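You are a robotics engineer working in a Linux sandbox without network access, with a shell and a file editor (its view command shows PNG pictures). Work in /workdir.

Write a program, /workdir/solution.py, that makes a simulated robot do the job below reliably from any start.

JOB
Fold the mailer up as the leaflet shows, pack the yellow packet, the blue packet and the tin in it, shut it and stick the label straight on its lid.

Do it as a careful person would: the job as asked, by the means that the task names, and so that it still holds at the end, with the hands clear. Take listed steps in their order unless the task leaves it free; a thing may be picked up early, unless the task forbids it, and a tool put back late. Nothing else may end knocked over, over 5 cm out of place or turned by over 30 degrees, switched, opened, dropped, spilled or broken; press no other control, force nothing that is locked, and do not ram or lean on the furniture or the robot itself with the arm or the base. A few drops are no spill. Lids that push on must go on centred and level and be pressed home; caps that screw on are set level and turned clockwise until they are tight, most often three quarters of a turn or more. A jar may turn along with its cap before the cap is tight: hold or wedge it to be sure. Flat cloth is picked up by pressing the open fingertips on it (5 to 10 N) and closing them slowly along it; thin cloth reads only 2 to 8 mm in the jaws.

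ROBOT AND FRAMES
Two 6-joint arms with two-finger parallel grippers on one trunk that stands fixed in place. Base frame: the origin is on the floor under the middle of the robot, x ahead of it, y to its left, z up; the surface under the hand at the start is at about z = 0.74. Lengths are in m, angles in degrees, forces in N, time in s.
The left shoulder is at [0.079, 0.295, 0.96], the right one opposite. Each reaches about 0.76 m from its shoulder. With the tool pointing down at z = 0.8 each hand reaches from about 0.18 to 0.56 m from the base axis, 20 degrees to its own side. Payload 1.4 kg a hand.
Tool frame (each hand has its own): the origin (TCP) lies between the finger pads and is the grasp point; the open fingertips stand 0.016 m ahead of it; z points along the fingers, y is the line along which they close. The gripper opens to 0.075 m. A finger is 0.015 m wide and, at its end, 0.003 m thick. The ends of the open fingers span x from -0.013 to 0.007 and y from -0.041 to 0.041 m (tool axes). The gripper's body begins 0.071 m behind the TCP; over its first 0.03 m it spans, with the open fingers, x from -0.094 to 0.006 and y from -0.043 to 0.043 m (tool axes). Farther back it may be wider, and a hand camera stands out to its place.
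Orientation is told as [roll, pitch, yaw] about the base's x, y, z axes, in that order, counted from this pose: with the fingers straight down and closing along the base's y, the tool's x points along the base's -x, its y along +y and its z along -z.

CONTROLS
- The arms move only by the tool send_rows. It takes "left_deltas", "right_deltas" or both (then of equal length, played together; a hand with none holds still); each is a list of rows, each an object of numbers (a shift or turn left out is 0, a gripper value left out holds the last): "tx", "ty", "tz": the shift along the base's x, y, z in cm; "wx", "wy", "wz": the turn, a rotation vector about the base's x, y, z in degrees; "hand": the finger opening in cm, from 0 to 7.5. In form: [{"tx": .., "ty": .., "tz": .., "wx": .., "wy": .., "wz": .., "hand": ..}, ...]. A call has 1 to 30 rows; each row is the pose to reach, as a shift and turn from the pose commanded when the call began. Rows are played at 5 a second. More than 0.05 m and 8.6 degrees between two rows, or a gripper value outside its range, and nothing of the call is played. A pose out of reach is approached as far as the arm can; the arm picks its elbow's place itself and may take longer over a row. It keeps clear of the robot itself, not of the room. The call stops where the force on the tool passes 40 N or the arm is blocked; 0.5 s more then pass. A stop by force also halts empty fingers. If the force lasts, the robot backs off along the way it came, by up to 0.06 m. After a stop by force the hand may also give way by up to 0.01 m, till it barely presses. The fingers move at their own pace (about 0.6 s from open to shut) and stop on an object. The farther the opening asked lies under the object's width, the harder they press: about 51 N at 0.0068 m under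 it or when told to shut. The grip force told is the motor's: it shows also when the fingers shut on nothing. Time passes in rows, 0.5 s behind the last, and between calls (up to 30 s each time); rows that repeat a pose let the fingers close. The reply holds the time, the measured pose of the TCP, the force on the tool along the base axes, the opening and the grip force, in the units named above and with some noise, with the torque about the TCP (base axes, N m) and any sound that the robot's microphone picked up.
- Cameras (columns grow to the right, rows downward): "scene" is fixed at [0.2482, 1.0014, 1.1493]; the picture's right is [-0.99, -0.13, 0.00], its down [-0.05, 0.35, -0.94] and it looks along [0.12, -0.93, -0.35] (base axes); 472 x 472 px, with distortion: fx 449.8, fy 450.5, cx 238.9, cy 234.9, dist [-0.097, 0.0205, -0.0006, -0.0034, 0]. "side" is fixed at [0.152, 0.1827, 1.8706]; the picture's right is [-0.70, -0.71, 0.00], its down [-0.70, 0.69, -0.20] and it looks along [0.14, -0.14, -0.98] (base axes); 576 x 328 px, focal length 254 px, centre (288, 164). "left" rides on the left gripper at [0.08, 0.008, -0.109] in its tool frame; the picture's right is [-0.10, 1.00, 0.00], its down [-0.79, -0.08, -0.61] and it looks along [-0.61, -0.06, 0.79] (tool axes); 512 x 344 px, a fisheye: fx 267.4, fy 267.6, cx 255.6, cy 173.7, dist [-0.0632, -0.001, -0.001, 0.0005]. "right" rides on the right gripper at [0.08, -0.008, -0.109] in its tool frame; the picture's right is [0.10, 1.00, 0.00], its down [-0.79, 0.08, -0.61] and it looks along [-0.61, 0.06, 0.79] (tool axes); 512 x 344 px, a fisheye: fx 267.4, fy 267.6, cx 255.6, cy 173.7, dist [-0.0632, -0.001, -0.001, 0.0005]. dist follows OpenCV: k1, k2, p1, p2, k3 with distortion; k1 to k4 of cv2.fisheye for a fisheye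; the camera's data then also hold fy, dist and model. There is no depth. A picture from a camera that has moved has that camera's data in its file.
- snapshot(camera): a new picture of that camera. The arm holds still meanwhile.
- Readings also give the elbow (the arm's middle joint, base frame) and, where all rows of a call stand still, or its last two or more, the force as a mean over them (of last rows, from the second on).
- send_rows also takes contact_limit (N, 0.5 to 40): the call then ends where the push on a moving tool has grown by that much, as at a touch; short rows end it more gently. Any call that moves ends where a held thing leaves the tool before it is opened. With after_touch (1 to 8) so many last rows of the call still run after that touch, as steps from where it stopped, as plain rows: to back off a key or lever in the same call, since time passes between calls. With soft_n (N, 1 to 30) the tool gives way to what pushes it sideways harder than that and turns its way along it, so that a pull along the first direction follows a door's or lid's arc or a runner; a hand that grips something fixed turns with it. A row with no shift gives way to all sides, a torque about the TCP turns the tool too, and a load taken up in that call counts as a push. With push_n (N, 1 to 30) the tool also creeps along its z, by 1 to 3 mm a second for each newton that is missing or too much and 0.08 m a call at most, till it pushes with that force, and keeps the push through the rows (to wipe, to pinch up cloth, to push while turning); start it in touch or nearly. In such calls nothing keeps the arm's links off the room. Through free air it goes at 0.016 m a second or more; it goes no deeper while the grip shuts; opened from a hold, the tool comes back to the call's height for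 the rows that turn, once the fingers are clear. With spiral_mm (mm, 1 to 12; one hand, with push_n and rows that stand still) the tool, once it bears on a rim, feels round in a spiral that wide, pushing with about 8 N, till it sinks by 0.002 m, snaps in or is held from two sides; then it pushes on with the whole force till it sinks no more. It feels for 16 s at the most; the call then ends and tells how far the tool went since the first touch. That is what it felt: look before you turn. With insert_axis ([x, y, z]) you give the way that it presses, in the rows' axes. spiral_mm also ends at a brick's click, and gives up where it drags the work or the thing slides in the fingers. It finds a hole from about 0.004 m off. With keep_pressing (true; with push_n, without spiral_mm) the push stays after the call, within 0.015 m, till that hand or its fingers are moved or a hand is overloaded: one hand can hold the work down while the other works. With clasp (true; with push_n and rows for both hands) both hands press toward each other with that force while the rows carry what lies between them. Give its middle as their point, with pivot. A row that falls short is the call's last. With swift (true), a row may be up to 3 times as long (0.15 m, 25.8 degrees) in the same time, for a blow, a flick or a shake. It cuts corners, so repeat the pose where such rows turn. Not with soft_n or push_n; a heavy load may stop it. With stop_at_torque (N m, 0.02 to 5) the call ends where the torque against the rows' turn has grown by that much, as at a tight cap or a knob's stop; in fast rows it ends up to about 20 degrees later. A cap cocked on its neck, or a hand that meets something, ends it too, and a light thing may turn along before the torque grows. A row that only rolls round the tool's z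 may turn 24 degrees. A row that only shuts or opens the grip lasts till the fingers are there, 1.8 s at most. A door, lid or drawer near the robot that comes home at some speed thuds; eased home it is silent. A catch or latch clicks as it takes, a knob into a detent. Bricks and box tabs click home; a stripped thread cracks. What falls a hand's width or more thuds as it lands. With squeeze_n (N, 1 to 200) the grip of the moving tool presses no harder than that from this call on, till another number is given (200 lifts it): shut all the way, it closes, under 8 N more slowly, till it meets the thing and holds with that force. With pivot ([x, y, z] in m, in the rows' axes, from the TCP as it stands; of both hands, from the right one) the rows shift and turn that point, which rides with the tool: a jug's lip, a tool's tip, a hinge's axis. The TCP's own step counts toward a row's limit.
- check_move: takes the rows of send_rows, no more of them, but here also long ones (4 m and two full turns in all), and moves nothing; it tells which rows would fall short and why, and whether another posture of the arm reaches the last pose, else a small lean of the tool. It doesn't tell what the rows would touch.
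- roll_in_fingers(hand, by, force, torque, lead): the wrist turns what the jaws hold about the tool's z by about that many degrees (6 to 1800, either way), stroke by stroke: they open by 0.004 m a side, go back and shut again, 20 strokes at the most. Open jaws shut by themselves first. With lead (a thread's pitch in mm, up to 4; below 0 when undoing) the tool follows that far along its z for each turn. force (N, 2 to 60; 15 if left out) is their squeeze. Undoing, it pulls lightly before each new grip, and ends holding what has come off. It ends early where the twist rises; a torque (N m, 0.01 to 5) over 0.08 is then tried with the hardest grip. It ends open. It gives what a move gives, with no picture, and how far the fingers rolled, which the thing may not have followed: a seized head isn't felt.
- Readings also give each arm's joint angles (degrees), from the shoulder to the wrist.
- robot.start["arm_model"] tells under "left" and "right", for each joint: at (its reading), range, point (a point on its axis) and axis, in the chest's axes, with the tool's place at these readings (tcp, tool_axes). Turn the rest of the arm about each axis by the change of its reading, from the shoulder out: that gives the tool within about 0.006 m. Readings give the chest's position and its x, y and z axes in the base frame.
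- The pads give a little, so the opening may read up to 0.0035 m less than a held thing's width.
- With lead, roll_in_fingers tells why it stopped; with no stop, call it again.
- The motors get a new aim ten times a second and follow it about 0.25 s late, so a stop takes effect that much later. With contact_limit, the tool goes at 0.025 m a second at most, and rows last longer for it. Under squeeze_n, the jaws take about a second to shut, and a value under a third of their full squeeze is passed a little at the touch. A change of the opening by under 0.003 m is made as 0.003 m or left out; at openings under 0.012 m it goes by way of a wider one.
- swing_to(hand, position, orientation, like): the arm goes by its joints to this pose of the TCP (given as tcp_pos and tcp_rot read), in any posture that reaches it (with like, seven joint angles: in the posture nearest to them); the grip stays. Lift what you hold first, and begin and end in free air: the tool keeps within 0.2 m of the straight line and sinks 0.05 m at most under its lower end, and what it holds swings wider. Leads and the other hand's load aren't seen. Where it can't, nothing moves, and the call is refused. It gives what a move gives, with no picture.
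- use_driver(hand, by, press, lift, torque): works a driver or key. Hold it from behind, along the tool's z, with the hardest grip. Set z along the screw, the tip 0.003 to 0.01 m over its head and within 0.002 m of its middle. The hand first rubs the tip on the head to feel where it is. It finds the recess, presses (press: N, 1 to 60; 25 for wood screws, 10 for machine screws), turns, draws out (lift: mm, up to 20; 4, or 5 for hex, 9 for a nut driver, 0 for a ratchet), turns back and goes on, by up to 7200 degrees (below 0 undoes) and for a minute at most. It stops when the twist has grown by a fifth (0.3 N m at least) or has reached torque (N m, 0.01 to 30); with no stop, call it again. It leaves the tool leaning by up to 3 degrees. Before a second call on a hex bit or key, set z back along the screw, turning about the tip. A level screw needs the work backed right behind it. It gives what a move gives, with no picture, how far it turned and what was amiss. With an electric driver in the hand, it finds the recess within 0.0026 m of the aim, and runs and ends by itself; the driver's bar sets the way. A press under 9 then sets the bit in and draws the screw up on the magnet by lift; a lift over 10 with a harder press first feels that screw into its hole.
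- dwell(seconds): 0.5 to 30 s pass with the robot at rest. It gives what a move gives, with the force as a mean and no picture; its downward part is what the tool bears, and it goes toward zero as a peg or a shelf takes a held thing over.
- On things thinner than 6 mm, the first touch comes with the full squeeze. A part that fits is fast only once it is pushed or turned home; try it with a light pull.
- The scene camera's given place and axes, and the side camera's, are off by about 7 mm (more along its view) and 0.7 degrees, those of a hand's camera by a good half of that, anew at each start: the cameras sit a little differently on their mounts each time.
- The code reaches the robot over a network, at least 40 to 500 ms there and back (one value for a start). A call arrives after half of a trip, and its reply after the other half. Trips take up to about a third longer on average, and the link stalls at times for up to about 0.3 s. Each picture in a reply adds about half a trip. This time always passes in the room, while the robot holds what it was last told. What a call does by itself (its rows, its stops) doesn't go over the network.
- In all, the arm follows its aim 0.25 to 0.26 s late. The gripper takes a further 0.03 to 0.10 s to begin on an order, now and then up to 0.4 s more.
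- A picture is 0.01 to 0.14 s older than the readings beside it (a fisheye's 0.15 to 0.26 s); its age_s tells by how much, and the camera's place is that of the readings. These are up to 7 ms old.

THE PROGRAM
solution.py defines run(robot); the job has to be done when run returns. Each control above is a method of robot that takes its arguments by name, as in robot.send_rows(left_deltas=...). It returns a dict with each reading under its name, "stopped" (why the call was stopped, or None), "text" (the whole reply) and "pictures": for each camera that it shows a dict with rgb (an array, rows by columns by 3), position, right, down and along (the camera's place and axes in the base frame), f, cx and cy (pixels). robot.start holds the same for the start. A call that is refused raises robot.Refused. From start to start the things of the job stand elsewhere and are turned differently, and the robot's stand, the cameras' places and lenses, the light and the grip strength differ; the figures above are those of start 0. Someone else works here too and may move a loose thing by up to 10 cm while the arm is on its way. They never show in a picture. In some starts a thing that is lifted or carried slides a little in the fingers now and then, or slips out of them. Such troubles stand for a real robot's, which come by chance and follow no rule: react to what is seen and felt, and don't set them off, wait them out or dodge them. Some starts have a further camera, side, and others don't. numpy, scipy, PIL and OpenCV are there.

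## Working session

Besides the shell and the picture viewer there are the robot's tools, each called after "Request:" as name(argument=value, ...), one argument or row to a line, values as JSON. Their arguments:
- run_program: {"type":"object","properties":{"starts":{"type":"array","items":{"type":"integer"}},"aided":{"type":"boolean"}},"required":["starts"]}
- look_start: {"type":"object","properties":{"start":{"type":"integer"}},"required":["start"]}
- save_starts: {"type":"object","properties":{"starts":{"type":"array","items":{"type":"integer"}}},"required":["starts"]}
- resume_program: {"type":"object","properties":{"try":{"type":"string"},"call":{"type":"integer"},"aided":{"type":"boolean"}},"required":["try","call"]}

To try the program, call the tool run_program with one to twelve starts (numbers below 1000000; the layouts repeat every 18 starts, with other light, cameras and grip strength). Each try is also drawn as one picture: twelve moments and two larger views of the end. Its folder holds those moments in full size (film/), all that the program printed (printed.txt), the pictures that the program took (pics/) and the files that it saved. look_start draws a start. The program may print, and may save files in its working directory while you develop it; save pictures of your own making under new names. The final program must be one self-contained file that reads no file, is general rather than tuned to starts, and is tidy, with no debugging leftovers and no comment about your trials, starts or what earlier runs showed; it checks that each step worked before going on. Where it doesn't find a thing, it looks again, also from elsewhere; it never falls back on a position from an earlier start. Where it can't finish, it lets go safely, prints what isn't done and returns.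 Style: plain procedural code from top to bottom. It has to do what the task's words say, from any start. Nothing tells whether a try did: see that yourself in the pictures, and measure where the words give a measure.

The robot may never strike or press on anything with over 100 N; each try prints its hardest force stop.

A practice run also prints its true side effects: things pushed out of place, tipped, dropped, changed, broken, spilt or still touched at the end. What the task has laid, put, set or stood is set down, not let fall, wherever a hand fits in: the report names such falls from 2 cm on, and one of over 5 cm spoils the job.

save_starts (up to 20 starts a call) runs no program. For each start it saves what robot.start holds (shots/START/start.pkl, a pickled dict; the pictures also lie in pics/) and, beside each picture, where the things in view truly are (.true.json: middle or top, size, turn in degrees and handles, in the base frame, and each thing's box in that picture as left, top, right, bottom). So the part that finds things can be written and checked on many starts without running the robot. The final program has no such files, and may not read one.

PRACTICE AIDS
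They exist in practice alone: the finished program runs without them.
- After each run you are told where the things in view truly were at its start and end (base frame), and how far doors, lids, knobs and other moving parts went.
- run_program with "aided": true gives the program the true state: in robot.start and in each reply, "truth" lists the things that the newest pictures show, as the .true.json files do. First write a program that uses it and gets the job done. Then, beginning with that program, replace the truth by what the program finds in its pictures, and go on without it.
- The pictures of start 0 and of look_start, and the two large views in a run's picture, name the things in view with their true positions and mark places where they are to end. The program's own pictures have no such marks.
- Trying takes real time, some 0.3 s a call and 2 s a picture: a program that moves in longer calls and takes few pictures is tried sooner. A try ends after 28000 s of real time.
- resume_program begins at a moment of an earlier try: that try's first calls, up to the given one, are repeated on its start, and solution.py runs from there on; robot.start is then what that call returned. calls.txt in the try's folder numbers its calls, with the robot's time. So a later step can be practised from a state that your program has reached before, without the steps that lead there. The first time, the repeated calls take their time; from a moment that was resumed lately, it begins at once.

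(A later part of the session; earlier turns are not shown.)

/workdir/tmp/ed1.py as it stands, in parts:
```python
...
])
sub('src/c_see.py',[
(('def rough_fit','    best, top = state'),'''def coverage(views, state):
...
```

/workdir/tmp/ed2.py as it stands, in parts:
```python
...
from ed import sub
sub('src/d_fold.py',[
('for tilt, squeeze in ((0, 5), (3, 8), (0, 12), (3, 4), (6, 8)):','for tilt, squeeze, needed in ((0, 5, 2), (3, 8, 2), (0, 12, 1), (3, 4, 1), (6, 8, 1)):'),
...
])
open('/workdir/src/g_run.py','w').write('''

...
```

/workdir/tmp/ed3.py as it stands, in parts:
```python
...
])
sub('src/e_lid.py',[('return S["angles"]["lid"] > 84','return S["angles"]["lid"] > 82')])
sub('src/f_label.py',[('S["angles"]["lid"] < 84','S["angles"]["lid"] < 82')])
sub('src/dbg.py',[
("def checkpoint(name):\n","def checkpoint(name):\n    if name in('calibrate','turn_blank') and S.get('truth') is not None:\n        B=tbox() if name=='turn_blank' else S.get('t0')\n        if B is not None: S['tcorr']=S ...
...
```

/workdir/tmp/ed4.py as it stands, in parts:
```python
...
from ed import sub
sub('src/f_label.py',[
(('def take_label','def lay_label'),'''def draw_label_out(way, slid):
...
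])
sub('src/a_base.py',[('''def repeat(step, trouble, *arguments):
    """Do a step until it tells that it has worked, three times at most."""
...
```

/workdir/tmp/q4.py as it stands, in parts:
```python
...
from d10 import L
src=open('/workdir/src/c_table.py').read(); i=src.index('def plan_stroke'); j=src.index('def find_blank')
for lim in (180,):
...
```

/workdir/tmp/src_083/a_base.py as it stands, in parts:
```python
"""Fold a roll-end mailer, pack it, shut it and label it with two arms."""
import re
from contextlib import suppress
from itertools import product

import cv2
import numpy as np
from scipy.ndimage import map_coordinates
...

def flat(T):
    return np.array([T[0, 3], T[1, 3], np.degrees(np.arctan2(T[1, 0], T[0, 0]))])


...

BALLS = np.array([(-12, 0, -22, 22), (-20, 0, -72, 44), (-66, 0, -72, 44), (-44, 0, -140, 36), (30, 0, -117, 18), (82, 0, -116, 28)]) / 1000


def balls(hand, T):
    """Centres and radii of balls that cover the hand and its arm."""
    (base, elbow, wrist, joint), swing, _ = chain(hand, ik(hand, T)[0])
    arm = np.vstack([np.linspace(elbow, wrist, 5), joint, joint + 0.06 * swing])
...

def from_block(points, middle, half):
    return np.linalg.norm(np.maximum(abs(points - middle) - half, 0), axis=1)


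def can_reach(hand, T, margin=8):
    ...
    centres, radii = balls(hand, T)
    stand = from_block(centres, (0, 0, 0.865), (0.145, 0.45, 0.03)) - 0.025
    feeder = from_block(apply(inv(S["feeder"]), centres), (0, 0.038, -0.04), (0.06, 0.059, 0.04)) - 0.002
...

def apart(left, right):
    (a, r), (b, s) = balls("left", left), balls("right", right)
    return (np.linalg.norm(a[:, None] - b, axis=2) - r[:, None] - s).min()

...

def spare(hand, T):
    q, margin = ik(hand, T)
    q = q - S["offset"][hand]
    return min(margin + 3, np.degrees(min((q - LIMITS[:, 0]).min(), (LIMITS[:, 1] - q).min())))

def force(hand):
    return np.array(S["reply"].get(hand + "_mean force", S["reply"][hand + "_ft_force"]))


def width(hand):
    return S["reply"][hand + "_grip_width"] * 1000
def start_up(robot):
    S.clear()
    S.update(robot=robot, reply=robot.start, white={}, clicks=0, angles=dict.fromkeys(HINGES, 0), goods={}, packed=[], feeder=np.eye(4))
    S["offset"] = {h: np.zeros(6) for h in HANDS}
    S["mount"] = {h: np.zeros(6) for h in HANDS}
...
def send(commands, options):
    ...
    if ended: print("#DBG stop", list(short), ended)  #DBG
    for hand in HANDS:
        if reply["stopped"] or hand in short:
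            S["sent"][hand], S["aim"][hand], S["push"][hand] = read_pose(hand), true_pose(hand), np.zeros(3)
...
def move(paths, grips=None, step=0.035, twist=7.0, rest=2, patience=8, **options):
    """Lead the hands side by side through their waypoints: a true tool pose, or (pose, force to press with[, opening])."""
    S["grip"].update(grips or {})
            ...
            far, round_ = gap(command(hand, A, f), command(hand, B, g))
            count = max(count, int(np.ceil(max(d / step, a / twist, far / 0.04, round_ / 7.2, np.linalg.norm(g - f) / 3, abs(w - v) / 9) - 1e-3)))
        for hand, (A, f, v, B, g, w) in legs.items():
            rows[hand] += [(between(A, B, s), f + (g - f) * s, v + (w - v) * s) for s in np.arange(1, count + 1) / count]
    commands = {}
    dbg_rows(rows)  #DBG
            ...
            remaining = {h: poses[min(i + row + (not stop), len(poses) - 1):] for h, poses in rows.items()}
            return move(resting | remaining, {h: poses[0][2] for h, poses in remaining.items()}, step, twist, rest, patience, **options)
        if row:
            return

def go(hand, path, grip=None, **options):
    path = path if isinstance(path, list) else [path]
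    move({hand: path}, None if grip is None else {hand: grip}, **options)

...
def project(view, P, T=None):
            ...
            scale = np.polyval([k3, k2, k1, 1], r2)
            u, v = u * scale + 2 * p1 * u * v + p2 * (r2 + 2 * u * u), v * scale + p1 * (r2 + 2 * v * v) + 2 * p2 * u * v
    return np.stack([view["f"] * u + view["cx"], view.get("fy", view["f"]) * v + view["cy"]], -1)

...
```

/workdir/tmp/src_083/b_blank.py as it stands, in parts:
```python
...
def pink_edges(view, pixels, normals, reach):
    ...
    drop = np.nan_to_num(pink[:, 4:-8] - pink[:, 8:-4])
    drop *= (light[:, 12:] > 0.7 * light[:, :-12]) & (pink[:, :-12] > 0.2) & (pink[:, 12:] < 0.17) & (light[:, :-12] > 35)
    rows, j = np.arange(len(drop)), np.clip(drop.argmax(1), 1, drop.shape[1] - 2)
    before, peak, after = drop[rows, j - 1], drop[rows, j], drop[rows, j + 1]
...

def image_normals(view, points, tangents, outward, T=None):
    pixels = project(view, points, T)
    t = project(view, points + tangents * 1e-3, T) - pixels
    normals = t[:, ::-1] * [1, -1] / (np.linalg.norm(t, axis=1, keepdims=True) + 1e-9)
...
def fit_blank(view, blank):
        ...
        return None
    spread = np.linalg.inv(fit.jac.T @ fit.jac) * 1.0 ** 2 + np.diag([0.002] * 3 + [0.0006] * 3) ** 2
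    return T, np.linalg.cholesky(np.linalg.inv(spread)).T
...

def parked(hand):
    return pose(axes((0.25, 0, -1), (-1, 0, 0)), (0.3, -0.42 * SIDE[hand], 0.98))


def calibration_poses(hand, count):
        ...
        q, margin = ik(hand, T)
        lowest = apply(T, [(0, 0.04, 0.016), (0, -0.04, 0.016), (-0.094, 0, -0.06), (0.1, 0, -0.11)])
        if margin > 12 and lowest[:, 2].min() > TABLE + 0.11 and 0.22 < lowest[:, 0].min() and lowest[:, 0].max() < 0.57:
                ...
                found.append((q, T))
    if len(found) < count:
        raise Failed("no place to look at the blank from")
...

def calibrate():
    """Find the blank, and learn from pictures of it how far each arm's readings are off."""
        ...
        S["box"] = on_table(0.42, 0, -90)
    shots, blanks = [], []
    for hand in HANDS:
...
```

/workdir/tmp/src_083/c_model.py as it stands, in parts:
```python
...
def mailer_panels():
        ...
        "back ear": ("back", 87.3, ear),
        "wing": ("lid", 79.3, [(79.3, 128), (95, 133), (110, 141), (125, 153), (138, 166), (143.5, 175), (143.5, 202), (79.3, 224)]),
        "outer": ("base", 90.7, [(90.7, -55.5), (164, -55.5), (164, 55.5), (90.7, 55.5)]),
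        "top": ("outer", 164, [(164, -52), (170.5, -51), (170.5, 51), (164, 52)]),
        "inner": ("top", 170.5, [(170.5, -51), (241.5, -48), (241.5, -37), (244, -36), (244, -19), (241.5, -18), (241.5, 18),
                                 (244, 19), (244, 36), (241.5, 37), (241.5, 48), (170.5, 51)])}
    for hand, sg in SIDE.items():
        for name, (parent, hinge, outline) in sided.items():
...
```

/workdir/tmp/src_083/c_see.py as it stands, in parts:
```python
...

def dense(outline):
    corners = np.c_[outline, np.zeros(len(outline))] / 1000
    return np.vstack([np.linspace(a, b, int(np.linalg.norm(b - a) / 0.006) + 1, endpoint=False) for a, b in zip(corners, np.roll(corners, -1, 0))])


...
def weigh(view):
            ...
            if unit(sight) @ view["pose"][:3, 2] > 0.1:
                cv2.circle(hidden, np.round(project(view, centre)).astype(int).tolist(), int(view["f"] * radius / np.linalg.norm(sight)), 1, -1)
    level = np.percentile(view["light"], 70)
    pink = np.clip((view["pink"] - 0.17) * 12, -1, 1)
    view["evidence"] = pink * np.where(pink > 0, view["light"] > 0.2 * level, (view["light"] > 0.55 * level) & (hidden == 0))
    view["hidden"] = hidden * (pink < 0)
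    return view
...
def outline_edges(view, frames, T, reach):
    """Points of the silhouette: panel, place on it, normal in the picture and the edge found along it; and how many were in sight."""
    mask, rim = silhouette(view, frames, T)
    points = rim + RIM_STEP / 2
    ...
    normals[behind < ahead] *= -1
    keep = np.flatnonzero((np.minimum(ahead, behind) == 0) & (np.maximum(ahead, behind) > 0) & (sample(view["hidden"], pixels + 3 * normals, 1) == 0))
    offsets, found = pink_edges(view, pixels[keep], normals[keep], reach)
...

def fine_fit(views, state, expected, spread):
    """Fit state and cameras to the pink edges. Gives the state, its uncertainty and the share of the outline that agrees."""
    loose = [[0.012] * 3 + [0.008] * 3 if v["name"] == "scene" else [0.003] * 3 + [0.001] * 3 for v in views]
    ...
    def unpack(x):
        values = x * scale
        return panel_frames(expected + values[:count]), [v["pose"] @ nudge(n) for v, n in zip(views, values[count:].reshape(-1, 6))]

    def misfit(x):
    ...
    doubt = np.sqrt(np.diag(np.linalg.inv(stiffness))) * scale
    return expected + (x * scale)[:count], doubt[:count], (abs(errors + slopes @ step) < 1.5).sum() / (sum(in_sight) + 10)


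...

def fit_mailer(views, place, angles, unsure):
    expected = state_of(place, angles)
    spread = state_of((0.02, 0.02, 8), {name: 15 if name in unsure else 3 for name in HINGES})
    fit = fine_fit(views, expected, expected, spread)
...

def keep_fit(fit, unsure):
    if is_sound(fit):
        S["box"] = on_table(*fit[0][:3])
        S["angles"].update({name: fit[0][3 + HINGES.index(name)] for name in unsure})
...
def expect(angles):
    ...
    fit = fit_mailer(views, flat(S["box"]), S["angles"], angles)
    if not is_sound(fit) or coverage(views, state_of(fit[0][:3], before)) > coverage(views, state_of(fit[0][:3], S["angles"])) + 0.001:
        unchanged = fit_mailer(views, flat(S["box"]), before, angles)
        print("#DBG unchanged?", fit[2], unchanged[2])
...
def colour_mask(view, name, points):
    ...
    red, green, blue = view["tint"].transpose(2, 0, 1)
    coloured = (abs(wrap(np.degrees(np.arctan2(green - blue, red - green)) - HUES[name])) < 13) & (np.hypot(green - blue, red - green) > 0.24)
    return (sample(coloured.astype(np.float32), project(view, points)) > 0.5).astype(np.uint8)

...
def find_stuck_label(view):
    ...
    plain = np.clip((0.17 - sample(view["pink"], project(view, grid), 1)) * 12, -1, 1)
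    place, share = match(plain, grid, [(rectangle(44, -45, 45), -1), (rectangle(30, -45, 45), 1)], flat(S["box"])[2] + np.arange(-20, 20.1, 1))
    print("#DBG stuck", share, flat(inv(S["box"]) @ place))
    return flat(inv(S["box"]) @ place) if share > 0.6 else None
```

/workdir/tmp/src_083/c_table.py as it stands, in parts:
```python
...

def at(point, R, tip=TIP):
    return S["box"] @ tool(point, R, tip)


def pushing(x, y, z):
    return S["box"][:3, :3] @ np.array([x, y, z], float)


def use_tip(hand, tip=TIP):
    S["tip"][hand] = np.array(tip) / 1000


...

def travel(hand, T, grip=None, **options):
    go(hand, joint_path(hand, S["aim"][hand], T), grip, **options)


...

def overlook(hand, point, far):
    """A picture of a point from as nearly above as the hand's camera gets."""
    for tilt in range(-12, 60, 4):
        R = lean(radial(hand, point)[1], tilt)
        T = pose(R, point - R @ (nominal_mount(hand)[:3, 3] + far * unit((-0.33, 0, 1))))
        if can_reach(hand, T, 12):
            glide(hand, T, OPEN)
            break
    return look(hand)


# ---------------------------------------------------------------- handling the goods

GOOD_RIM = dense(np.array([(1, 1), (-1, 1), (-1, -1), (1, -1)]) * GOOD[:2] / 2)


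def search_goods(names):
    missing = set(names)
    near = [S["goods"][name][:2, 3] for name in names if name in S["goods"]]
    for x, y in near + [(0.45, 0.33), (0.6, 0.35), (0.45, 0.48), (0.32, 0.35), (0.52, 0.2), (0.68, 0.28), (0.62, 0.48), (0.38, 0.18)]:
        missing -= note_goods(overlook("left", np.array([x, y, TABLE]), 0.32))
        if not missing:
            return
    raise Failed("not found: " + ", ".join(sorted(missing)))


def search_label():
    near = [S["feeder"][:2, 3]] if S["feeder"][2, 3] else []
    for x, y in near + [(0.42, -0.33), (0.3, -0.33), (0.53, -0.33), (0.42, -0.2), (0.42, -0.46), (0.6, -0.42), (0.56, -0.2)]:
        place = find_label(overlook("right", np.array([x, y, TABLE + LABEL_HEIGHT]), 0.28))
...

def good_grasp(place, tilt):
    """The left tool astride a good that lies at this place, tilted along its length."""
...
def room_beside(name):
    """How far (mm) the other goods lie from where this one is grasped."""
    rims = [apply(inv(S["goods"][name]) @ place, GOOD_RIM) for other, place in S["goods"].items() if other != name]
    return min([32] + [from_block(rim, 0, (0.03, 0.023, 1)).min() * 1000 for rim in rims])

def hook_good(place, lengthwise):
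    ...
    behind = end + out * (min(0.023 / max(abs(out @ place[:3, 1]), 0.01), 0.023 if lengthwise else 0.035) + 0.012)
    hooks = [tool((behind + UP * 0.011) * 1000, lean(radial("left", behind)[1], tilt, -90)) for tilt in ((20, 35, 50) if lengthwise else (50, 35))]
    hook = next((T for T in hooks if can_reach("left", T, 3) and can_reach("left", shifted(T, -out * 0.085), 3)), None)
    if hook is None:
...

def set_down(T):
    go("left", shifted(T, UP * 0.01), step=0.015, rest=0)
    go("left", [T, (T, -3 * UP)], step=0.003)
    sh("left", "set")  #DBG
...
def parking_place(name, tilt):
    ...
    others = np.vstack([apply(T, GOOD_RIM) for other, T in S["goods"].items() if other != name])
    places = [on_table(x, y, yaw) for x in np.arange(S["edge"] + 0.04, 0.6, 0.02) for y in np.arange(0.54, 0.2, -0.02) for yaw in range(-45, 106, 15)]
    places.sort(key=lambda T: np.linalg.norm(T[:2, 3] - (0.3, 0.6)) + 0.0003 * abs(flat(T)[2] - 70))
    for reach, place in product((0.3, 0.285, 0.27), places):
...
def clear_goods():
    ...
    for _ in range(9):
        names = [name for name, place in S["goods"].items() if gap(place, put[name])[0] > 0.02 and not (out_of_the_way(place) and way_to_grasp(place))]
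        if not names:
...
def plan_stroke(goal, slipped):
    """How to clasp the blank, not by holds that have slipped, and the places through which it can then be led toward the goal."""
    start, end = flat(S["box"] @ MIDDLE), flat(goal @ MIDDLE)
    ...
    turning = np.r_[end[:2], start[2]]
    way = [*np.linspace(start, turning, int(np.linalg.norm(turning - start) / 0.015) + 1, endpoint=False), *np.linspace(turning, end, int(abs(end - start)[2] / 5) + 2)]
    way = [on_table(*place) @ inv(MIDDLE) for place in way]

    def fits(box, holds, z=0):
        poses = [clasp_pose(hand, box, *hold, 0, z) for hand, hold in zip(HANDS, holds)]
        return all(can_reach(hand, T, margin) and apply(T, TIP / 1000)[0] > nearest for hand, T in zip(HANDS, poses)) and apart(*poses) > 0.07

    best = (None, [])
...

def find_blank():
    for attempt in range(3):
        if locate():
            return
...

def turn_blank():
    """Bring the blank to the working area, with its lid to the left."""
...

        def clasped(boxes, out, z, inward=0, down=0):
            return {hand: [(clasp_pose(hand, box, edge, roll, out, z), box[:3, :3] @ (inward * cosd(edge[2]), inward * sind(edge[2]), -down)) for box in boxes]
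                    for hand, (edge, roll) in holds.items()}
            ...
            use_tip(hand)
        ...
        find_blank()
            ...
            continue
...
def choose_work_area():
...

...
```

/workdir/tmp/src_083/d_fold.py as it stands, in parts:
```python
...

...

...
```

```bash
cd /workdir; cat > tmp/e1.py <<'EOF'
import sys; sys.path.insert(0,'tools')
from ed import sub
sub('src/a_base.py',[
('"""Fold a roll-end mailer, pack it, shut it and label it with two arms."""',
'''"""Fold a roll-end mailer, pack it, shut it and label it with two arms.

The arms are first calibrated on the flat blank's outline. From then on the mailer is followed by fitting a model of
its hinged panels to the pictures, and the fingertips are led in the mailer's own frame: origin in the middle of its
base, X along its long side, Y toward the lid. Poses are 4 x 4 matrices in metres; places on the mailer, on the label
and on the tool, and finger openings, are written in mm. Forces are set through the known softness of the joints.
"""'''),
('''BALLS = np.array([(-12, 0, -22, 22), (-20, 0, -72, 44), (-66, 0, -72, 44), (-44, 0, -140, 36), (30, 0, -117, 18), (82, 0, -116, 28)]) / 1000''',
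'''BALLS = np.array([(-12, 0, -22, 22), (-20, 0, -72, 44), (-66, 0, -72, 44), (-44, 0, -140, 36), (30, 0, -117, 18),
                  (82, 0, -116, 28)]) / 1000'''),
('(base, elbow, wrist, joint), swing, _ =','(_, elbow, wrist, joint), swing, _ ='),
(('def force(hand):','def width'),''),
('''    S.update(robot=robot, reply=robot.start, white={}, clicks=0, angles=dict.fromkeys(HINGES, 0), goods={}, packed=[], feeder=np.eye(4))
''','''    S.update(robot=robot, reply=robot.start, white={}, clicks=0)
    S.update(angles=dict.fromkeys(HINGES, 0), goods={}, packed=[], feeder=np.eye(4))
'''),
('''    """Lead the hands side by side through their waypoints: a true tool pose, or (pose, force to press with[, opening])."""''',
'''    """Lead the hands side by side through their waypoints, and take the way up again where it is cut short.

    A waypoint is a true tool pose, or a tuple of such a pose, the force to press with and maybe the fingers' opening.
    """'''),
('''            count = max(count, int(np.ceil(max(d / step, a / twist, far / 0.04, round_ / 7.2, np.linalg.norm(g - f) / 3, abs(w - v) / 9) - 1e-3)))
''','''            needed = max(d / step, a / twist, far / 0.04, round_ / 7.2, np.linalg.norm(g - f) / 3, abs(w - v) / 9)
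            count = max(count, int(np.ceil(needed - 1e-3)))
'''),
('''            rows[hand] += [(between(A, B, s), f + (g - f) * s, v + (w - v) * s) for s in np.arange(1, count + 1) / count]
''','''            shares = np.arange(1, count + 1) / count
            rows[hand] += [(between(A, B, s), f + (g - f) * s, v + (w - v) * s) for s in shares]
'''),
('''            return move(resting | remaining, {h: poses[0][2] for h, poses in remaining.items()}, step, twist, rest, patience, **options)
''','''            grips = {h: poses[0][2] for h, poses in remaining.items()}
            return move(resting | remaining, grips, step, twist, rest, patience, **options)
'''),
('''            u, v = u * scale + 2 * p1 * u * v + p2 * (r2 + 2 * u * u), v * scale + p1 * (r2 + 2 * v * v) + 2 * p2 * u * v
''','''            u, v = (u * scale + 2 * p1 * u * v + p2 * (r2 + 2 * u * u),
                    v * scale + p1 * (r2 + 2 * v * v) + 2 * p2 * u * v)
'''),
('def spare(hand, T):\n','def spare(hand, T):\n    """Degrees left to the nearest joint limit at a true tool pose."""\n'),
('def flat(T):\n','def flat(T):\n    """The x, y and yaw of a pose."""\n'),
('def go(hand, path, grip=None, **options):\n','def go(hand, path, grip=None, **options):\n    """Lead one hand through a waypoint or a list of them."""\n'),
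('def from_block(points, middle, half):\n','def from_block(points, middle, half):\n    """How far points lie from an upright block."""\n'),
('def apart(left, right):\n','def apart(left, right):\n    """The room between the two arms with their tools at these poses."""\n'),
])
sub('src/b_blank.py',[
('''    drop *= (light[:, 12:] > 0.7 * light[:, :-12]) & (pink[:, :-12] > 0.2) & (pink[:, 12:] < 0.17) & (light[:, :-12] > 35)
''','''    drop *= (pink[:, :-12] > 0.2) & (pink[:, 12:] < 0.17)
    drop *= (light[:, :-12] > 35) & (light[:, 12:] > 0.7 * light[:, :-12])
'''),
('np.linalg.inv(fit.jac.T @ fit.jac) * 1.0 ** 2 +','np.linalg.inv(fit.jac.T @ fit.jac) +'),
(('        lowest = apply(T, [(0, 0.04','    if len(found) < count'),
'''        x, y, height = apply(T, [(0, 0.04, 0.016), (0, -0.04, 0.016), (-0.094, 0, -0.06), (0.1, 0, -0.11)]).T
        if margin > 12 and height.min() > TABLE + 0.11 and 0.22 < x.min() and x.max() < 0.57:
            if (y * SIDE[hand]).max() < 0.2:
                found.append((q, T))
'''),
(('def calibrate():','    shots, blanks = [], []'),
'''def overlook(hand, point, far):
    """A picture of a point from as nearly above as the hand's camera gets."""
    for tilt in range(-12, 60, 4):
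        R = lean(radial(hand, point)[1], tilt)
        T = pose(R, point - R @ (nominal_mount(hand)[:3, 3] + far * unit((-0.33, 0, 1))))
        if can_reach(hand, T, 12):
            glide(hand, T, OPEN)
            break
    return look(hand)


def spot_blank():
    """Look for the flat blank from either side; if it does not show, also from over the table with each hand."""
    move({h: joint_path(h, S["aim"][h], parked(h)) for h in HANDS}, {h: OPEN for h in HANDS})
    views = [look("scene"), look("left"), look("right")]
    S["box"], share = search_blank(views)
    for hand, ahead in product(HANDS, (0.38, 0.52)):
        if share < 0.5:
            views.append(overlook(hand, np.array([ahead, 0, TABLE]), 0.32))
            glide(hand, parked(hand))
            S["box"], share = search_blank(views)
    if share < 0.3:
        raise Failed("the blank was not found")


def calibrate():
    """Find the blank, and learn from pictures of it how far each arm's readings are off."""
    spot_blank()
'''),
('def parked(hand):\n','def parked(hand):\n    """Out to the hand\'s own side."""\n'),
('def image_normals(view, points, tangents, outward, T=None):\n','def image_normals(view, points, tangents, outward, T=None):\n    """Pixels of points on an outline, and the outward normals there in the picture."""\n'),
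])
sub('src/c_model.py',[
(('        "wing": ("lid"','        "outer": ('),'''        "wing": ("lid", 79.3, [(79.3, 128), (95, 133), (110, 141), (125, 153), (138, 166), (143.5, 175), (143.5, 202),
                               (79.3, 224)]),
'''),
(('        "inner": ("top"','    for hand, sg in SIDE'),'''        "inner": ("top", 170.5, [(170.5, -51), (241.5, -48), (241.5, -37), (244, -36), (244, -19), (241.5, -18),
                                 (241.5, 18), (244, 19), (244, 36), (241.5, 37), (241.5, 48), (170.5, 51)])}
'''),
])
sub('src/c_see.py',[
('def dense(outline):\n','def dense(outline):\n    """Points (m) closely spaced round an outline (mm)."""\n'),
('''endpoint=False) for a, b in zip(corners''','''endpoint=False)
                      for a, b in zip(corners'''),
('''                cv2.circle(hidden, np.round(project(view, centre)).astype(int).tolist(), int(view["f"] * radius / np.linalg.norm(sight)), 1, -1)
''','''                pixel = np.round(project(view, centre)).astype(int).tolist()
                cv2.circle(hidden, pixel, int(view["f"] * radius / np.linalg.norm(sight)), 1, -1)
'''),
('''    view["evidence"] = pink * np.where(pink > 0, view["light"] > 0.2 * level, (view["light"] > 0.55 * level) & (hidden == 0))
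''','''    telling = np.where(pink > 0, view["light"] > 0.2 * level, (view["light"] > 0.55 * level) & (hidden == 0))
    view["evidence"] = pink * telling
'''),
('''    """Points of the silhouette: panel, place on it, normal in the picture and the edge found along it; and how many were in sight."""
''','''    """Silhouette points (panel, place on it, normal in the picture, edge found there), and how many were in sight."""
'''),
(('    keep = np.flatnonzero((np.minimum(ahead','def fine_fit'),
'''    outermost = (np.minimum(ahead, behind) == 0) & (np.maximum(ahead, behind) > 0)
    keep = np.flatnonzero(outermost & (sample(view["hidden"], pixels + 3 * normals, 1) == 0))
    offsets, found = pink_edges(view, pixels[keep], normals[keep], reach)
    outside, inside = (sample(view["evidence"], pixels[keep] + d * normals[keep]) for d in (3, -3))
    in_sight = found | (abs(outside * inside) > 0.3)
    keep = keep[found]
    edges = pixels[keep] + normals[keep] * offsets[found, None]
    return (RIM_PANEL[keep], points[keep], normals[keep], edges), in_sight.sum()


'''),
('Gives the state, its uncertainty and the share of the outline that agrees.','Gives the state, its doubt and the share of outline that agrees.'),
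('''        return panel_frames(expected + values[:count]), [v["pose"] @ nudge(n) for v, n in zip(views, values[count:].reshape(-1, 6))]
''','''        cameras = [v["pose"] @ nudge(n) for v, n in zip(views, values[count:].reshape(-1, 6))]
        return panel_frames(expected + values[:count]), cameras
'''),
('''    return expected + (x * scale)[:count], doubt[:count], (abs(errors + slopes @ step) < 1.5).sum() / (sum(in_sight) + 10)
''','''    share = (abs(errors + slopes @ step) < 1.5).sum() / (sum(in_sight) + 10)
    return expected + (x * scale)[:count], doubt[:count], share
'''),
('''    if not is_sound(fit) or coverage(views, state_of(fit[0][:3], before)) > coverage(views, state_of(fit[0][:3], S["angles"])) + 0.001:
''','''    as_before, as_hoped = (coverage(views, state_of(fit[0][:3], hinges)) for hinges in (before, S["angles"]))
    if not is_sound(fit) or as_before > as_hoped + 0.001:
'''),
('''    coloured = (abs(wrap(np.degrees(np.arctan2(green - blue, red - green)) - HUES[name])) < 13) & (np.hypot(green - blue, red - green) > 0.24)
''','''    hue, strength = np.degrees(np.arctan2(green - blue, red - green)), np.hypot(green - blue, red - green)
    coloured = (abs(wrap(hue - HUES[name])) < 13) & (strength > 0.24)
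'''),
('''    place, share = match(plain, grid, [(rectangle(44, -45, 45), -1), (rectangle(30, -45, 45), 1)], flat(S["box"])[2] + np.arange(-20, 20.1, 1))
''','''    patches = [(rectangle(44, -45, 45), -1), (rectangle(30, -45, 45), 1)]
    place, share = match(plain, grid, patches, flat(S["box"])[2] + np.arange(-20, 20.1, 1))
'''),
('def fit_mailer(views, place, angles, unsure):\n','def fit_mailer(views, place, angles, unsure):\n    """Fit the mailer from about this place and these angles, of which the unsure ones may be well off."""\n'),
('def keep_fit(fit, unsure):\n','def keep_fit(fit, unsure):\n    """Take over a fit if it is sound, and tell whether it is."""\n'),
])
sub('src/c_table.py',[
(('def overlook(hand','# ---------------------------------------------------------------- handling the goods'),''),
('def at(point, R, tip=TIP):\n','def at(point, R, tip=TIP):\n    """The tool\'s pose with its tip at a point of the mailer\'s frame."""\n'),
('def pushing(x, y, z):\n','def pushing(x, y, z):\n    """A force or a shift along the mailer\'s axes."""\n'),
('def use_tip(hand, tip=TIP):\n','def use_tip(hand, tip=TIP):\n    """Name the point of the tool with which the hand presses."""\n'),
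('def travel(hand, T, grip=None, **options):\n','def travel(hand, T, grip=None, **options):\n    """To a pose by the joints."""\n'),
(('def search_goods(names):','def good_grasp'),'''LEFT_LOOKOUTS = [(0.45, 0.33), (0.6, 0.35), (0.45, 0.48), (0.32, 0.35), (0.52, 0.2), (0.68, 0.28), (0.62, 0.48),
                 (0.38, 0.18)]
RIGHT_LOOKOUTS = [(0.42, -0.33), (0.3, -0.33), (0.53, -0.33), (0.42, -0.2), (0.42, -0.46), (0.6, -0.42), (0.56, -0.2)]


def search_goods(names):
    """Look for these goods where they last were, then all over the table's left part."""
    missing = set(names)
    near = [S["goods"][name][:2, 3] for name in names if name in S["goods"]]
    for x, y in near + LEFT_LOOKOUTS:
        missing -= note_goods(overlook("left", np.array([x, y, TABLE]), 0.32))
        if not missing:
            return
    raise Failed("no picture shows the " + " or the ".join(sorted(missing)))


def search_label():
    """Look for the label where it last was, then all over the table's right part."""
    near = [S["feeder"][:2, 3]] if S["feeder"][2, 3] else []
    for x, y in near + RIGHT_LOOKOUTS:
        place = find_label(overlook("right", np.array([x, y, TABLE + LABEL_HEIGHT]), 0.28))
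        if place is not None:
            S["feeder"] = place
            dbg_place("label", place)  #DBG
            return
    raise Failed("the label was not found")


'''),
('GOOD[:2] / 2)\n\n\nLEFT_LOOKOUTS','GOOD[:2] / 2)\nLEFT_LOOKOUTS'),
('''    hooks = [tool((behind + UP * 0.011) * 1000, lean(radial("left", behind)[1], tilt, -90)) for tilt in ((20, 35, 50) if lengthwise else (50, 35))]
''','''    heading, tilts = radial("left", behind)[1], (20, 35, 50) if lengthwise else (50, 35)
    hooks = [tool((behind + UP * 0.011) * 1000, lean(heading, tilt, -90)) for tilt in tilts]
'''),
('''    places = [on_table(x, y, yaw) for x in np.arange(S["edge"] + 0.04, 0.6, 0.02) for y in np.arange(0.54, 0.2, -0.02) for yaw in range(-45, 106, 15)]
''','''    choices = product(np.arange(S["edge"] + 0.04, 0.6, 0.02), np.arange(0.54, 0.2, -0.02), range(-45, 106, 15))
    places = [on_table(*choice) for choice in choices]
'''),
('''S["goods"].items() if gap(place, put[name])[0] > 0.02 and not''','''S["goods"].items()
                 if gap(place, put[name])[0] > 0.02 and not'''),
('''    """How to clasp the blank, not by holds that have slipped, and the places through which it can then be led toward the goal."""''',
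'''    """How to clasp the blank, not by holds that have slipped, and the places it can then be led through to the goal."""'''),
('''endpoint=False), *np.linspace(turning, end''','''endpoint=False),
           *np.linspace(turning, end'''),
('''        return all(can_reach(hand, T, margin) and apply(T, TIP / 1000)[0] > nearest for hand, T in zip(HANDS, poses)) and apart(*poses) > 0.07
''','''        within = (can_reach(hand, T, margin) and apply(T, TIP / 1000)[0] > nearest for hand, T in zip(HANDS, poses))
        return all(within) and apart(*poses) > 0.07
'''),
(('\n        def clasped(boxes','        for hand in HANDS:\n            use_tip'),''),
('''def turn_blank():''','''def clasped(holds, boxes, out, z, inward=0, down=0):
    """Both hands' waypoints on the blank at these places, pressing inward and down."""
    return {hand: [(clasp_pose(hand, box, edge, roll, out, z),
                    box[:3, :3] @ (inward * cosd(edge[2]), inward * sind(edge[2]), -down)) for box in boxes]
            for hand, (edge, roll) in holds.items()}


def turn_blank():'''),
('''        move({hand: glide_path(hand, path[0][0]) for hand, path in clasped(way[:1], 8, 50).items()}, dict.fromkeys(HANDS, CLASP_OPENING), rest=4)
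''','''        above = clasped(holds, way[:1], 8, 50)
        move({hand: glide_path(hand, above[hand][0][0]) for hand in HANDS}, dict.fromkeys(HANDS, CLASP_OPENING), rest=4)
'''),
('move(clasped([S','move(clasped(holds, [S'),
('move(clasped(way','move(clasped(holds, way'),
('''    """The table reaches at least as near as the things on it; it is free as far as the blank, and for the blank's length."""''',
'''    """The table reaches at least as near as the things on it; it is free as far as the blank, or for its length."""'''),
('def find_blank():\n','def find_blank():\n    """Locate the flat blank; if it is not where it was, search the table, then also with the hands out of the way."""\n'),
('def set_down(T):\n','def set_down(T):\n    """Lower the held good until it bears, and let it go."""\n'),
('def set_out():\n','def set_out():\n    """Find the label and the goods, and choose where to work."""\n'),
])
sub('src/d_fold.py',[
('''            go(hand, [place(0, 12, 0, 30, 22, push), place(4, 12, 0, 50, 22, 2), place(18, 14, 0, 50, 20)], step=0.006, rest=0)
''','''            under = [place(0, 12, 0, 30, 22, push), place(4, 12, 0, 50, 22, 2), place(18, 14, 0, 50, 20)]
            go(hand, under, step=0.006, rest=0)
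'''),
('''R, tip), pushing(*(push * (UP * cosd(a) - out * sind(a)))))
            for a in angles]''','''R, tip),
             pushing(*(push * (UP * cosd(a) - out * sind(a))))) for a in angles]'''),
('''    go("right", arc(hinge, out, 52, [30, 50], R) + arc(hinge, out, 52, range(70, 151, 20), R, push=2.5), step=0.015, rest=0)
''','''    path = arc(hinge, out, 52, [30, 50], R) + arc(hinge, out, 52, range(70, 151, 20), R, push=2.5)
    go("right", path, step=0.015, rest=0)
'''),
(('    for a, push, y, z, tilt, load in (','        T = arc(hinge, out, 55'),'    for a, push, y, z, tilt, load in OVERFOLD:\n'),
('def overfold_back():','''# The back wall's angle and the push on it; the right fingertip's Y, Z and tilt once it moves, and its push.
OVERFOLD = ((55, 0, 0, 0, 0, 0), (75, 1, 0, 0, 0, 0), (95, 2.5, 0, 0, 0, 0), (110, 2.5, -13, 28, 58, (2, -4)),
            (125, 2.5, -16, 27, 62, (2, -3)), (132, 2.5, -45, 27, 62, (1.5, -1)), (140, 3, -58, 22, 64, (0.5, 0)),
            (146, 8, -63, 20, 64, (0, 0)))


def overfold_back():'''),
('''        go(holder, [(S["aim"][holder], -7 * UP), (shifted(S["aim"][holder], pushing(0, -lean_back / 1000, 0)), -7 * UP)], step=0.01)
''','''        hold = S["aim"][holder]
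        go(holder, [(hold, -7 * UP), (shifted(hold, pushing(0, -lean_back / 1000, 0)), -7 * UP)], step=0.01)
'''),
('''        path += [(between(before, place, s) @ grasp, -load * UP) for s in np.linspace(0, 1, int(gap(before, place)[1] / 15) + 2)[1:]]
''','''        shares = np.linspace(0, 1, int(gap(before, place)[1] / 15) + 2)[1:]
        path += [(between(before, place, s) @ grasp, -load * UP) for s in shares]
'''),
('''        along, across = np.array([sg * cosd(angle), -end * sind(angle), 0]), np.array([sg * sind(angle), end * cosd(angle), 0])
''','''        along = np.array([sg * cosd(angle), -end * sind(angle), 0])
        across = np.array([sg * sind(angle), end * cosd(angle), 0])
'''),
("# Angle turned, the tool's tilt to the middle and to the back, its opening, and the fingertip's radius and place along the wall.",
 "# Angle turned, the tool's tilt to the middle and to the back, its opening, and the fingertip's radius and Y."),
('''    go(hand, arc(hinge, out, 126, [35, 50, 65], astride(hand, 50), push=1) + arc(hinge, out, 124, [80, 94], astride(hand, 45, 10), push=1), step=0.02)
''','''    path = arc(hinge, out, 126, [35, 50, 65], astride(hand, 50), push=1)
    go(hand, path + arc(hinge, out, 124, [80, 94], astride(hand, 45, 10), push=1), step=0.02)
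'''),
('''lean(-45, 55, -40)), at((-50, -60, 150)''','''lean(-45, 55, -40)),
                at((-50, -60, 150)'''),
('''    repeat(bring, "the mailer could not be turned round", "left", [(max(x, 0.39), y - 0.02, -22), (max(x, 0.405), y, -52), (0.41, 0.16, -82)])
''','''    places = [(max(x, 0.39), y - 0.02, -22), (max(x, 0.405), y, -52), (0.41, 0.16, -82)]
    repeat(bring, "the mailer could not be turned round", "left", places)
'''),
('The other hand begins at the front wall and ends off the mailer.','The other hand begins at the front wall and ends clear.'),
('def fold_sides():\n','def fold_sides():\n    """Both side walls; the left hand ends holding its own."""\n'),
('def fold_long_walls():\n','def fold_long_walls():\n    """Both walls are bent well past square, since a crease springs back."""\n'),
])
sub('src/e_lid.py',[
('def fold_tuck():\n','def fold_tuck():\n    """Push the tuck flap over, as hard as it takes, while the left hand holds the lid against the push."""\n'),
('''    move({"right": [place(a) for a in (115, 90, 60)] + [shifted(place(60)[0], pushing(0.13, 0, 0))], "left": [(hold, -4 * UP)]}, step=0.015, rest=0)
''','''    away = [place(a) for a in (115, 90, 60)] + [shifted(place(60)[0], pushing(0.13, 0, 0))]
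    move({"right": away, "left": [(hold, -4 * UP)]}, step=0.015, rest=0)
'''),
('''for row in ((3, 2, -42), (54, 62, 75), (5, 41, 80), (136, 126, 136)))''','for row in WING_PUSH)'),
('def fold_wing(hand, give=0):','''# For a wing at -18, 80 and 162 degrees: the tool's heading, tilt and roll, and the fingertip's height.
WING_PUSH = ((3, 2, -42), (54, 62, 75), (5, 41, 80), (136, 126, 136))


def fold_wing(hand, give=0):'''),
('''        return at((79.3 * sg, y, z) + 46 * along + 5 * across, lean(90 + sg * (90 + heading), tilt, roll * sg)), pushing(*(-push * across))
''','''        R = lean(90 + sg * (90 + heading), tilt, roll * sg)
        return at((79.3 * sg, y, z) + 46 * along + 5 * across, R), pushing(*(-push * across))
'''),
('''    go(hand, [shifted(start, pushing(0.055 * sg, -0.04, 0.005)), shifted(start, pushing(0.045 * sg, 0, 0.005)), start], 0, step=0.025, rest=0)
''','''    beside = [shifted(start, pushing(0.055 * sg, -0.04, 0.005)), shifted(start, pushing(0.045 * sg, 0, 0.005))]
    go(hand, beside + [start], 0, step=0.025, rest=0)
'''),
('''    go("left", [(S["box"] @ between(np.eye(4), nod, 0.5) @ hold, -4 * UP), (S["box"] @ nod @ hold, -4 * UP), (S["box"] @ hold, -4 * UP)], twist=4)
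''','''    go("left", [(S["box"] @ between(np.eye(4), nod, share) @ hold, -4 * UP) for share in (0.5, 1, 0)], twist=4)
'''),
('on_panel("lid", 0, 212)[2] + 4','max(on_panel("lid", 0, 212)[2] + 4, 78)'),
('def fold_flaps():\n','def fold_flaps():\n    """Fold the tuck flap and both wings in on the upright lid."""\n'),
('def pack():\n','def pack():\n    """The goods go in one after the other."""\n'),
])
sub('src/f_label.py',[
(('    taking = [label_pose','    return min(20'),'''    taking = ((-51, 45, 76, OPEN), (-51, -13, 76, OPEN), (-28, 10, 76), (30, 110, 76))
    laying = ((10, 77, 60), (-22, 9, 60), (-22, 9, 90, 30), (22, 0, 95, 44, 1), (8, 40, 90, 75, 1))
    taking = [label_pose(S["feeder"], way, *values)[0] for values in taking]
    laying = [label_pose(lid_frame(box), way, *values)[0] for values in laying]
    covers = [balls("right", T) for T in taking]
    stand = min((from_block(centres, *STAND) - radii).min() for centres, radii in covers)
'''),
('''        go("right", [near(-29.5, 9 + rise, 55), near(-27, 10 + rise, 34), near(-26, 10 + rise, 20)], step=0.001, rest=4, squeeze_n=8)
''','''        closing = [near(-29.5, 9 + rise, 55), near(-27, 10 + rise, 34), near(-26, 10 + rise, 20)]
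        go("right", closing, step=0.001, rest=4, squeeze_n=8)
'''),
('''    go("right", [swung(angle, FREE - less, -less) for angle, less in ((50, 3), (40, 3), (30, 3), (20, 2.5))] + [swung(8, FREE - 3)], step=0.005)
''','''    rolling = [swung(angle, FREE - less, -less) for angle, less in ((50, 3), (40, 3), (30, 3), (20, 2.5))]
    go("right", rolling + [swung(8, FREE - 3)], step=0.005)
'''),
('''    pitch = max((90, 80, 70, 60), key=lambda pitch: min(10, *(spare("right", label_pose(lid_frame(S["box"]), way, y, 0, pitch)[0]) for y in (-40, 40))))
''','''    def ease(pitch):
        return min(10, *(spare("right", label_pose(lid_frame(S["box"]), way, y, 0, pitch)[0]) for y in (-40, 40)))

    pitch = max((90, 80, 70, 60), key=ease)
'''),
('def label_mailer():\n','def label_mailer():\n    """Move the mailer over to the feeder, stick the label on, and see that it lies straight on the shut lid."""\n'),
('def lid_frame(box):\n','def lid_frame(box):\n    """Where the label belongs on the shut mailer."""\n'),
])
sub('src/a_base.py',[
('stand = from_block(centres, (0, 0, 0.865), (0.145, 0.45, 0.03)) - 0.025','stand = from_block(centres, *STAND) - 0.025'),
('''                  (82, 0, -116, 28)]) / 1000
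''','''                  (82, 0, -116, 28)]) / 1000
STAND = (0, 0, 0.865), (0.145, 0.45, 0.03)  # the middle and half size of the plate that carries the arms
'''),
])
sub('src/g_run.py',[
(('STEPS = (','def run('),'''STEPS = (("finding the blank", calibrate),
         ("finding the goods and the label", set_out),
         ("making room", clear_goods),
         ("turning the blank", turn_blank),
         ("the front and back walls", fold_long_walls),
         ("turning the mailer", face_robot),
         ("the side walls", fold_sides),
         ("packing", pack),
         ("the lid's flaps", fold_flaps),
         ("shutting", shut),
         ("the label", label_mailer))


'''),
('def run(robot):\n','def run(robot):\n    """Do the steps in their order; where one cannot be done, let go and say what is left."""\n'),
('except (Failed, robot.Refused) as trouble','except (Failed, robot.Refused, ValueError) as trouble'),
('suppress(Failed, robot.Refused)','suppress(Failed, robot.Refused, ValueError)'),
])
sub('src/dbg.py',[('def angles(t=None):','''def force(hand):
    return np.array(S["reply"].get(hand + "_mean force", S["reply"][hand + "_ft_force"]))
def angles(t=None):''')])
EOF
python3 tmp/e1.py && python3 tools/final.py tmp/clean.py; awk 'length>120 {print FNR": "$0}' tmp/clean.py; sed -n '/^def turn_blank/,/^def choose/p' src/c_table.py | head -30; cat tools/dry.py | head -50; ls tools
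```

```text
undefined set()
unused set()
2130 lines; >120: 0 max 120
no docstring: ['start_up']
def turn_blank():
    """Bring the blank to the working area, with its lid to the left."""
    goal, slipped = on_table(*S["work"], 5) @ inv(MIDDLE), []
    for _ in range(14):
        if gap(S["box"], goal)[0] < 0.022 and gap(S["box"], goal)[1] < 6:
            return
        holds, way = plan_stroke(goal, slipped)
        print("#DBG stroke", np.round(flat(way[0]), 3), np.round(flat(way[-1]), 3), holds)
        for hand in HANDS:
            use_tip(hand)
        above = clasped(holds, way[:1], 8, 50)
        move({hand: glide_path(hand, above[hand][0][0]) for hand in HANDS}, dict.fromkeys(HANDS, CLASP_OPENING), rest=4)
        find_blank()
        if gap(S["box"], way[0])[0] > 0.012 or gap(S["box"], way[0])[1] > 5:
            continue
        move(clasped(holds, [S["box"]], 8, 8), step=0.02, rest=0)
        move(clasped(holds, [S["box"]], 8, 0, 0, 3), step=0.003)
        sh("left", "landed")  #DBG
        sh("right", "landed")  #DBG
        move(clasped(holds, [S["box"]], 0, 0, 2.5, 3), step=0.003)
        sh("left", "clasped")  #DBG
        sh("right", "clasped")  #DBG
        for i in range(1, len(way), 5):
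            move(clasped(holds, way[i:i + 5], 0, 0, 2.5, 3), step=0.009, rest=1)
            S["box"] = way[i:i + 5][-1]
            sh("left", "led")  #DBG
            sh("right", "led")  #DBG
            if max(gap(S["aim"][hand], true_pose(hand))[0] for hand in HANDS) > 0.02:
                break
        move(clasped(holds, [S["box"]], 4, 0, 0, 1), step=0.004, rest=0)
#!/usr/bin/env python3
"""dry.py : run solution.py (with embedded checkpoint) on a fake ideal robot; reports joint limits only"""
import sys,io,contextlib,os
os.chdir('/workdir/tmp'); os.environ['DRY']='1'
g={}; exec(open('/workdir/solution.py').read(),g); S=g['S']; np=g['np']
class Fake:
    start={}; Refused=Exception
    def reply(s):
        r=dict(S['reply']); r['stopped']=None; r.setdefault('clock',0); r['left_grip_width']=.045; r['text']=''; [r.setdefault(h+k,v) for h in g['HANDS'] for k,v in (('_ft_force',[0,0,0]),('_grip_width',0))]; S.setdefault('truth',[]); r={k:v for k,v in r.items() if 'out of reach' not in k}
        for h in g['HANDS']:
            q=g['ik'](h,S['aim'][h])[0]-S['offset'][h]; T=g['fk'](h,q)
            r[h+'_tcp_pos']=T[:3,3]; r[h+'_tcp_rot']=g['Rotation'].from_matrix(T[:3,:3]@np.diag([-1.,1,-1])).as_euler('xyz',degrees=True)
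        return r
    def send_rows(s,**k):
        for h in g['HANDS']:
            if h+'_deltas' in k and 'hand' in k[h+'_deltas'][-1]: W[h]=k[h+'_deltas'][-1]['hand']*10
            low[h]=min(low[h],g['spare'](h,S['aim'][h]))
        return s.reply()
    def dwell(s,**k): return s.reply()
    def snapshot(s,**k): return {}
W={h:1000*0.04 for h in g['HANDS']}
low={h:99 for h in g['HANDS']}
g['look']=lambda n:None; g['sync']=lambda:None; g['guard']=lambda *a:None; g['checkpoint']=lambda n:None
o=io.StringIO()
try:
    with contextlib.redirect_stdout(o): g['run'](Fake())
finally:
    L=o.getvalue().splitlines(); lim=[l for l in L if 'limit' in l]
    if len(sys.argv)>1: print('\n'.join(l for l in L if 'limit' not in l))
    print('limits:',len(lim),lim[:2],lim[-1:],{h:round(v) for h,v in low.items()})
build.py
design.py
dry.py
ed.py
final.py
fit0.py
fit1.py
geo.py
layouts.py
lg
locs.py
locv.py
scan.py
sheet.py
tracer.py
```

```bash
cd /workdir
cat > tmp/ad.py <<'EOF'
import ast,glob,sys,difflib
def load(d):
    s=''.join(open(f).read() for f in sorted(glob.glob(d+'/?_*.py'))); s=''.join(l for l in s.splitlines(True) if '#DBG' not in l)
    t=ast.parse(s)
    for n in ast.walk(t):
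        if isinstance(n,(ast.FunctionDef,ast.Module)) and ast.get_docstring(n): n.body=n.body[1:]
    return {getattr(n,'name',None) or ast.unparse(n)[:20]:ast.unparse(n) for n in t.body}
a,b=load(sys.argv[1]),load('src')
print([k for k in b if a.get(k)!=b[k]],[k for k in a if k not in b])
EOF
python3 tmp/ad.py tmp/src_083; cp tmp/exp_full.py exp.py; python3 tools/build.py
```

```text
['STAND = ((0, 0, 0.86', 'balls', 'can_reach', 'start_up', 'move', 'pink_edges', 'fit_blank', 'calibration_poses', 'spot_blank', 'calibrate', 'weigh', 'outline_edges', 'fine_fit', 'expect', 'colour_mask', 'find_stuck_label', 'LEFT_LOOKOUTS = [(0.', 'RIGHT_LOOKOUTS = [(0', 'search_goods', 'search_label', 'hook_good', 'parking_place', 'plan_stroke', 'clasped', 'turn_blank', 'scoop', 'pin_front', 'OVERFOLD = ((55, 0, ', 'overfold_back', 'stand_back_wall', 'carry', 'fold_ear', 'roll_wall', 'face_robot', 'fold_tuck', 'WING_PUSH = ((3, 2, ', 'fold_wing', 'nod_lid', 'press_lid', 'label_ease', 'take_label', 'lay_label', 'press_label', 'run'] ['force']
```

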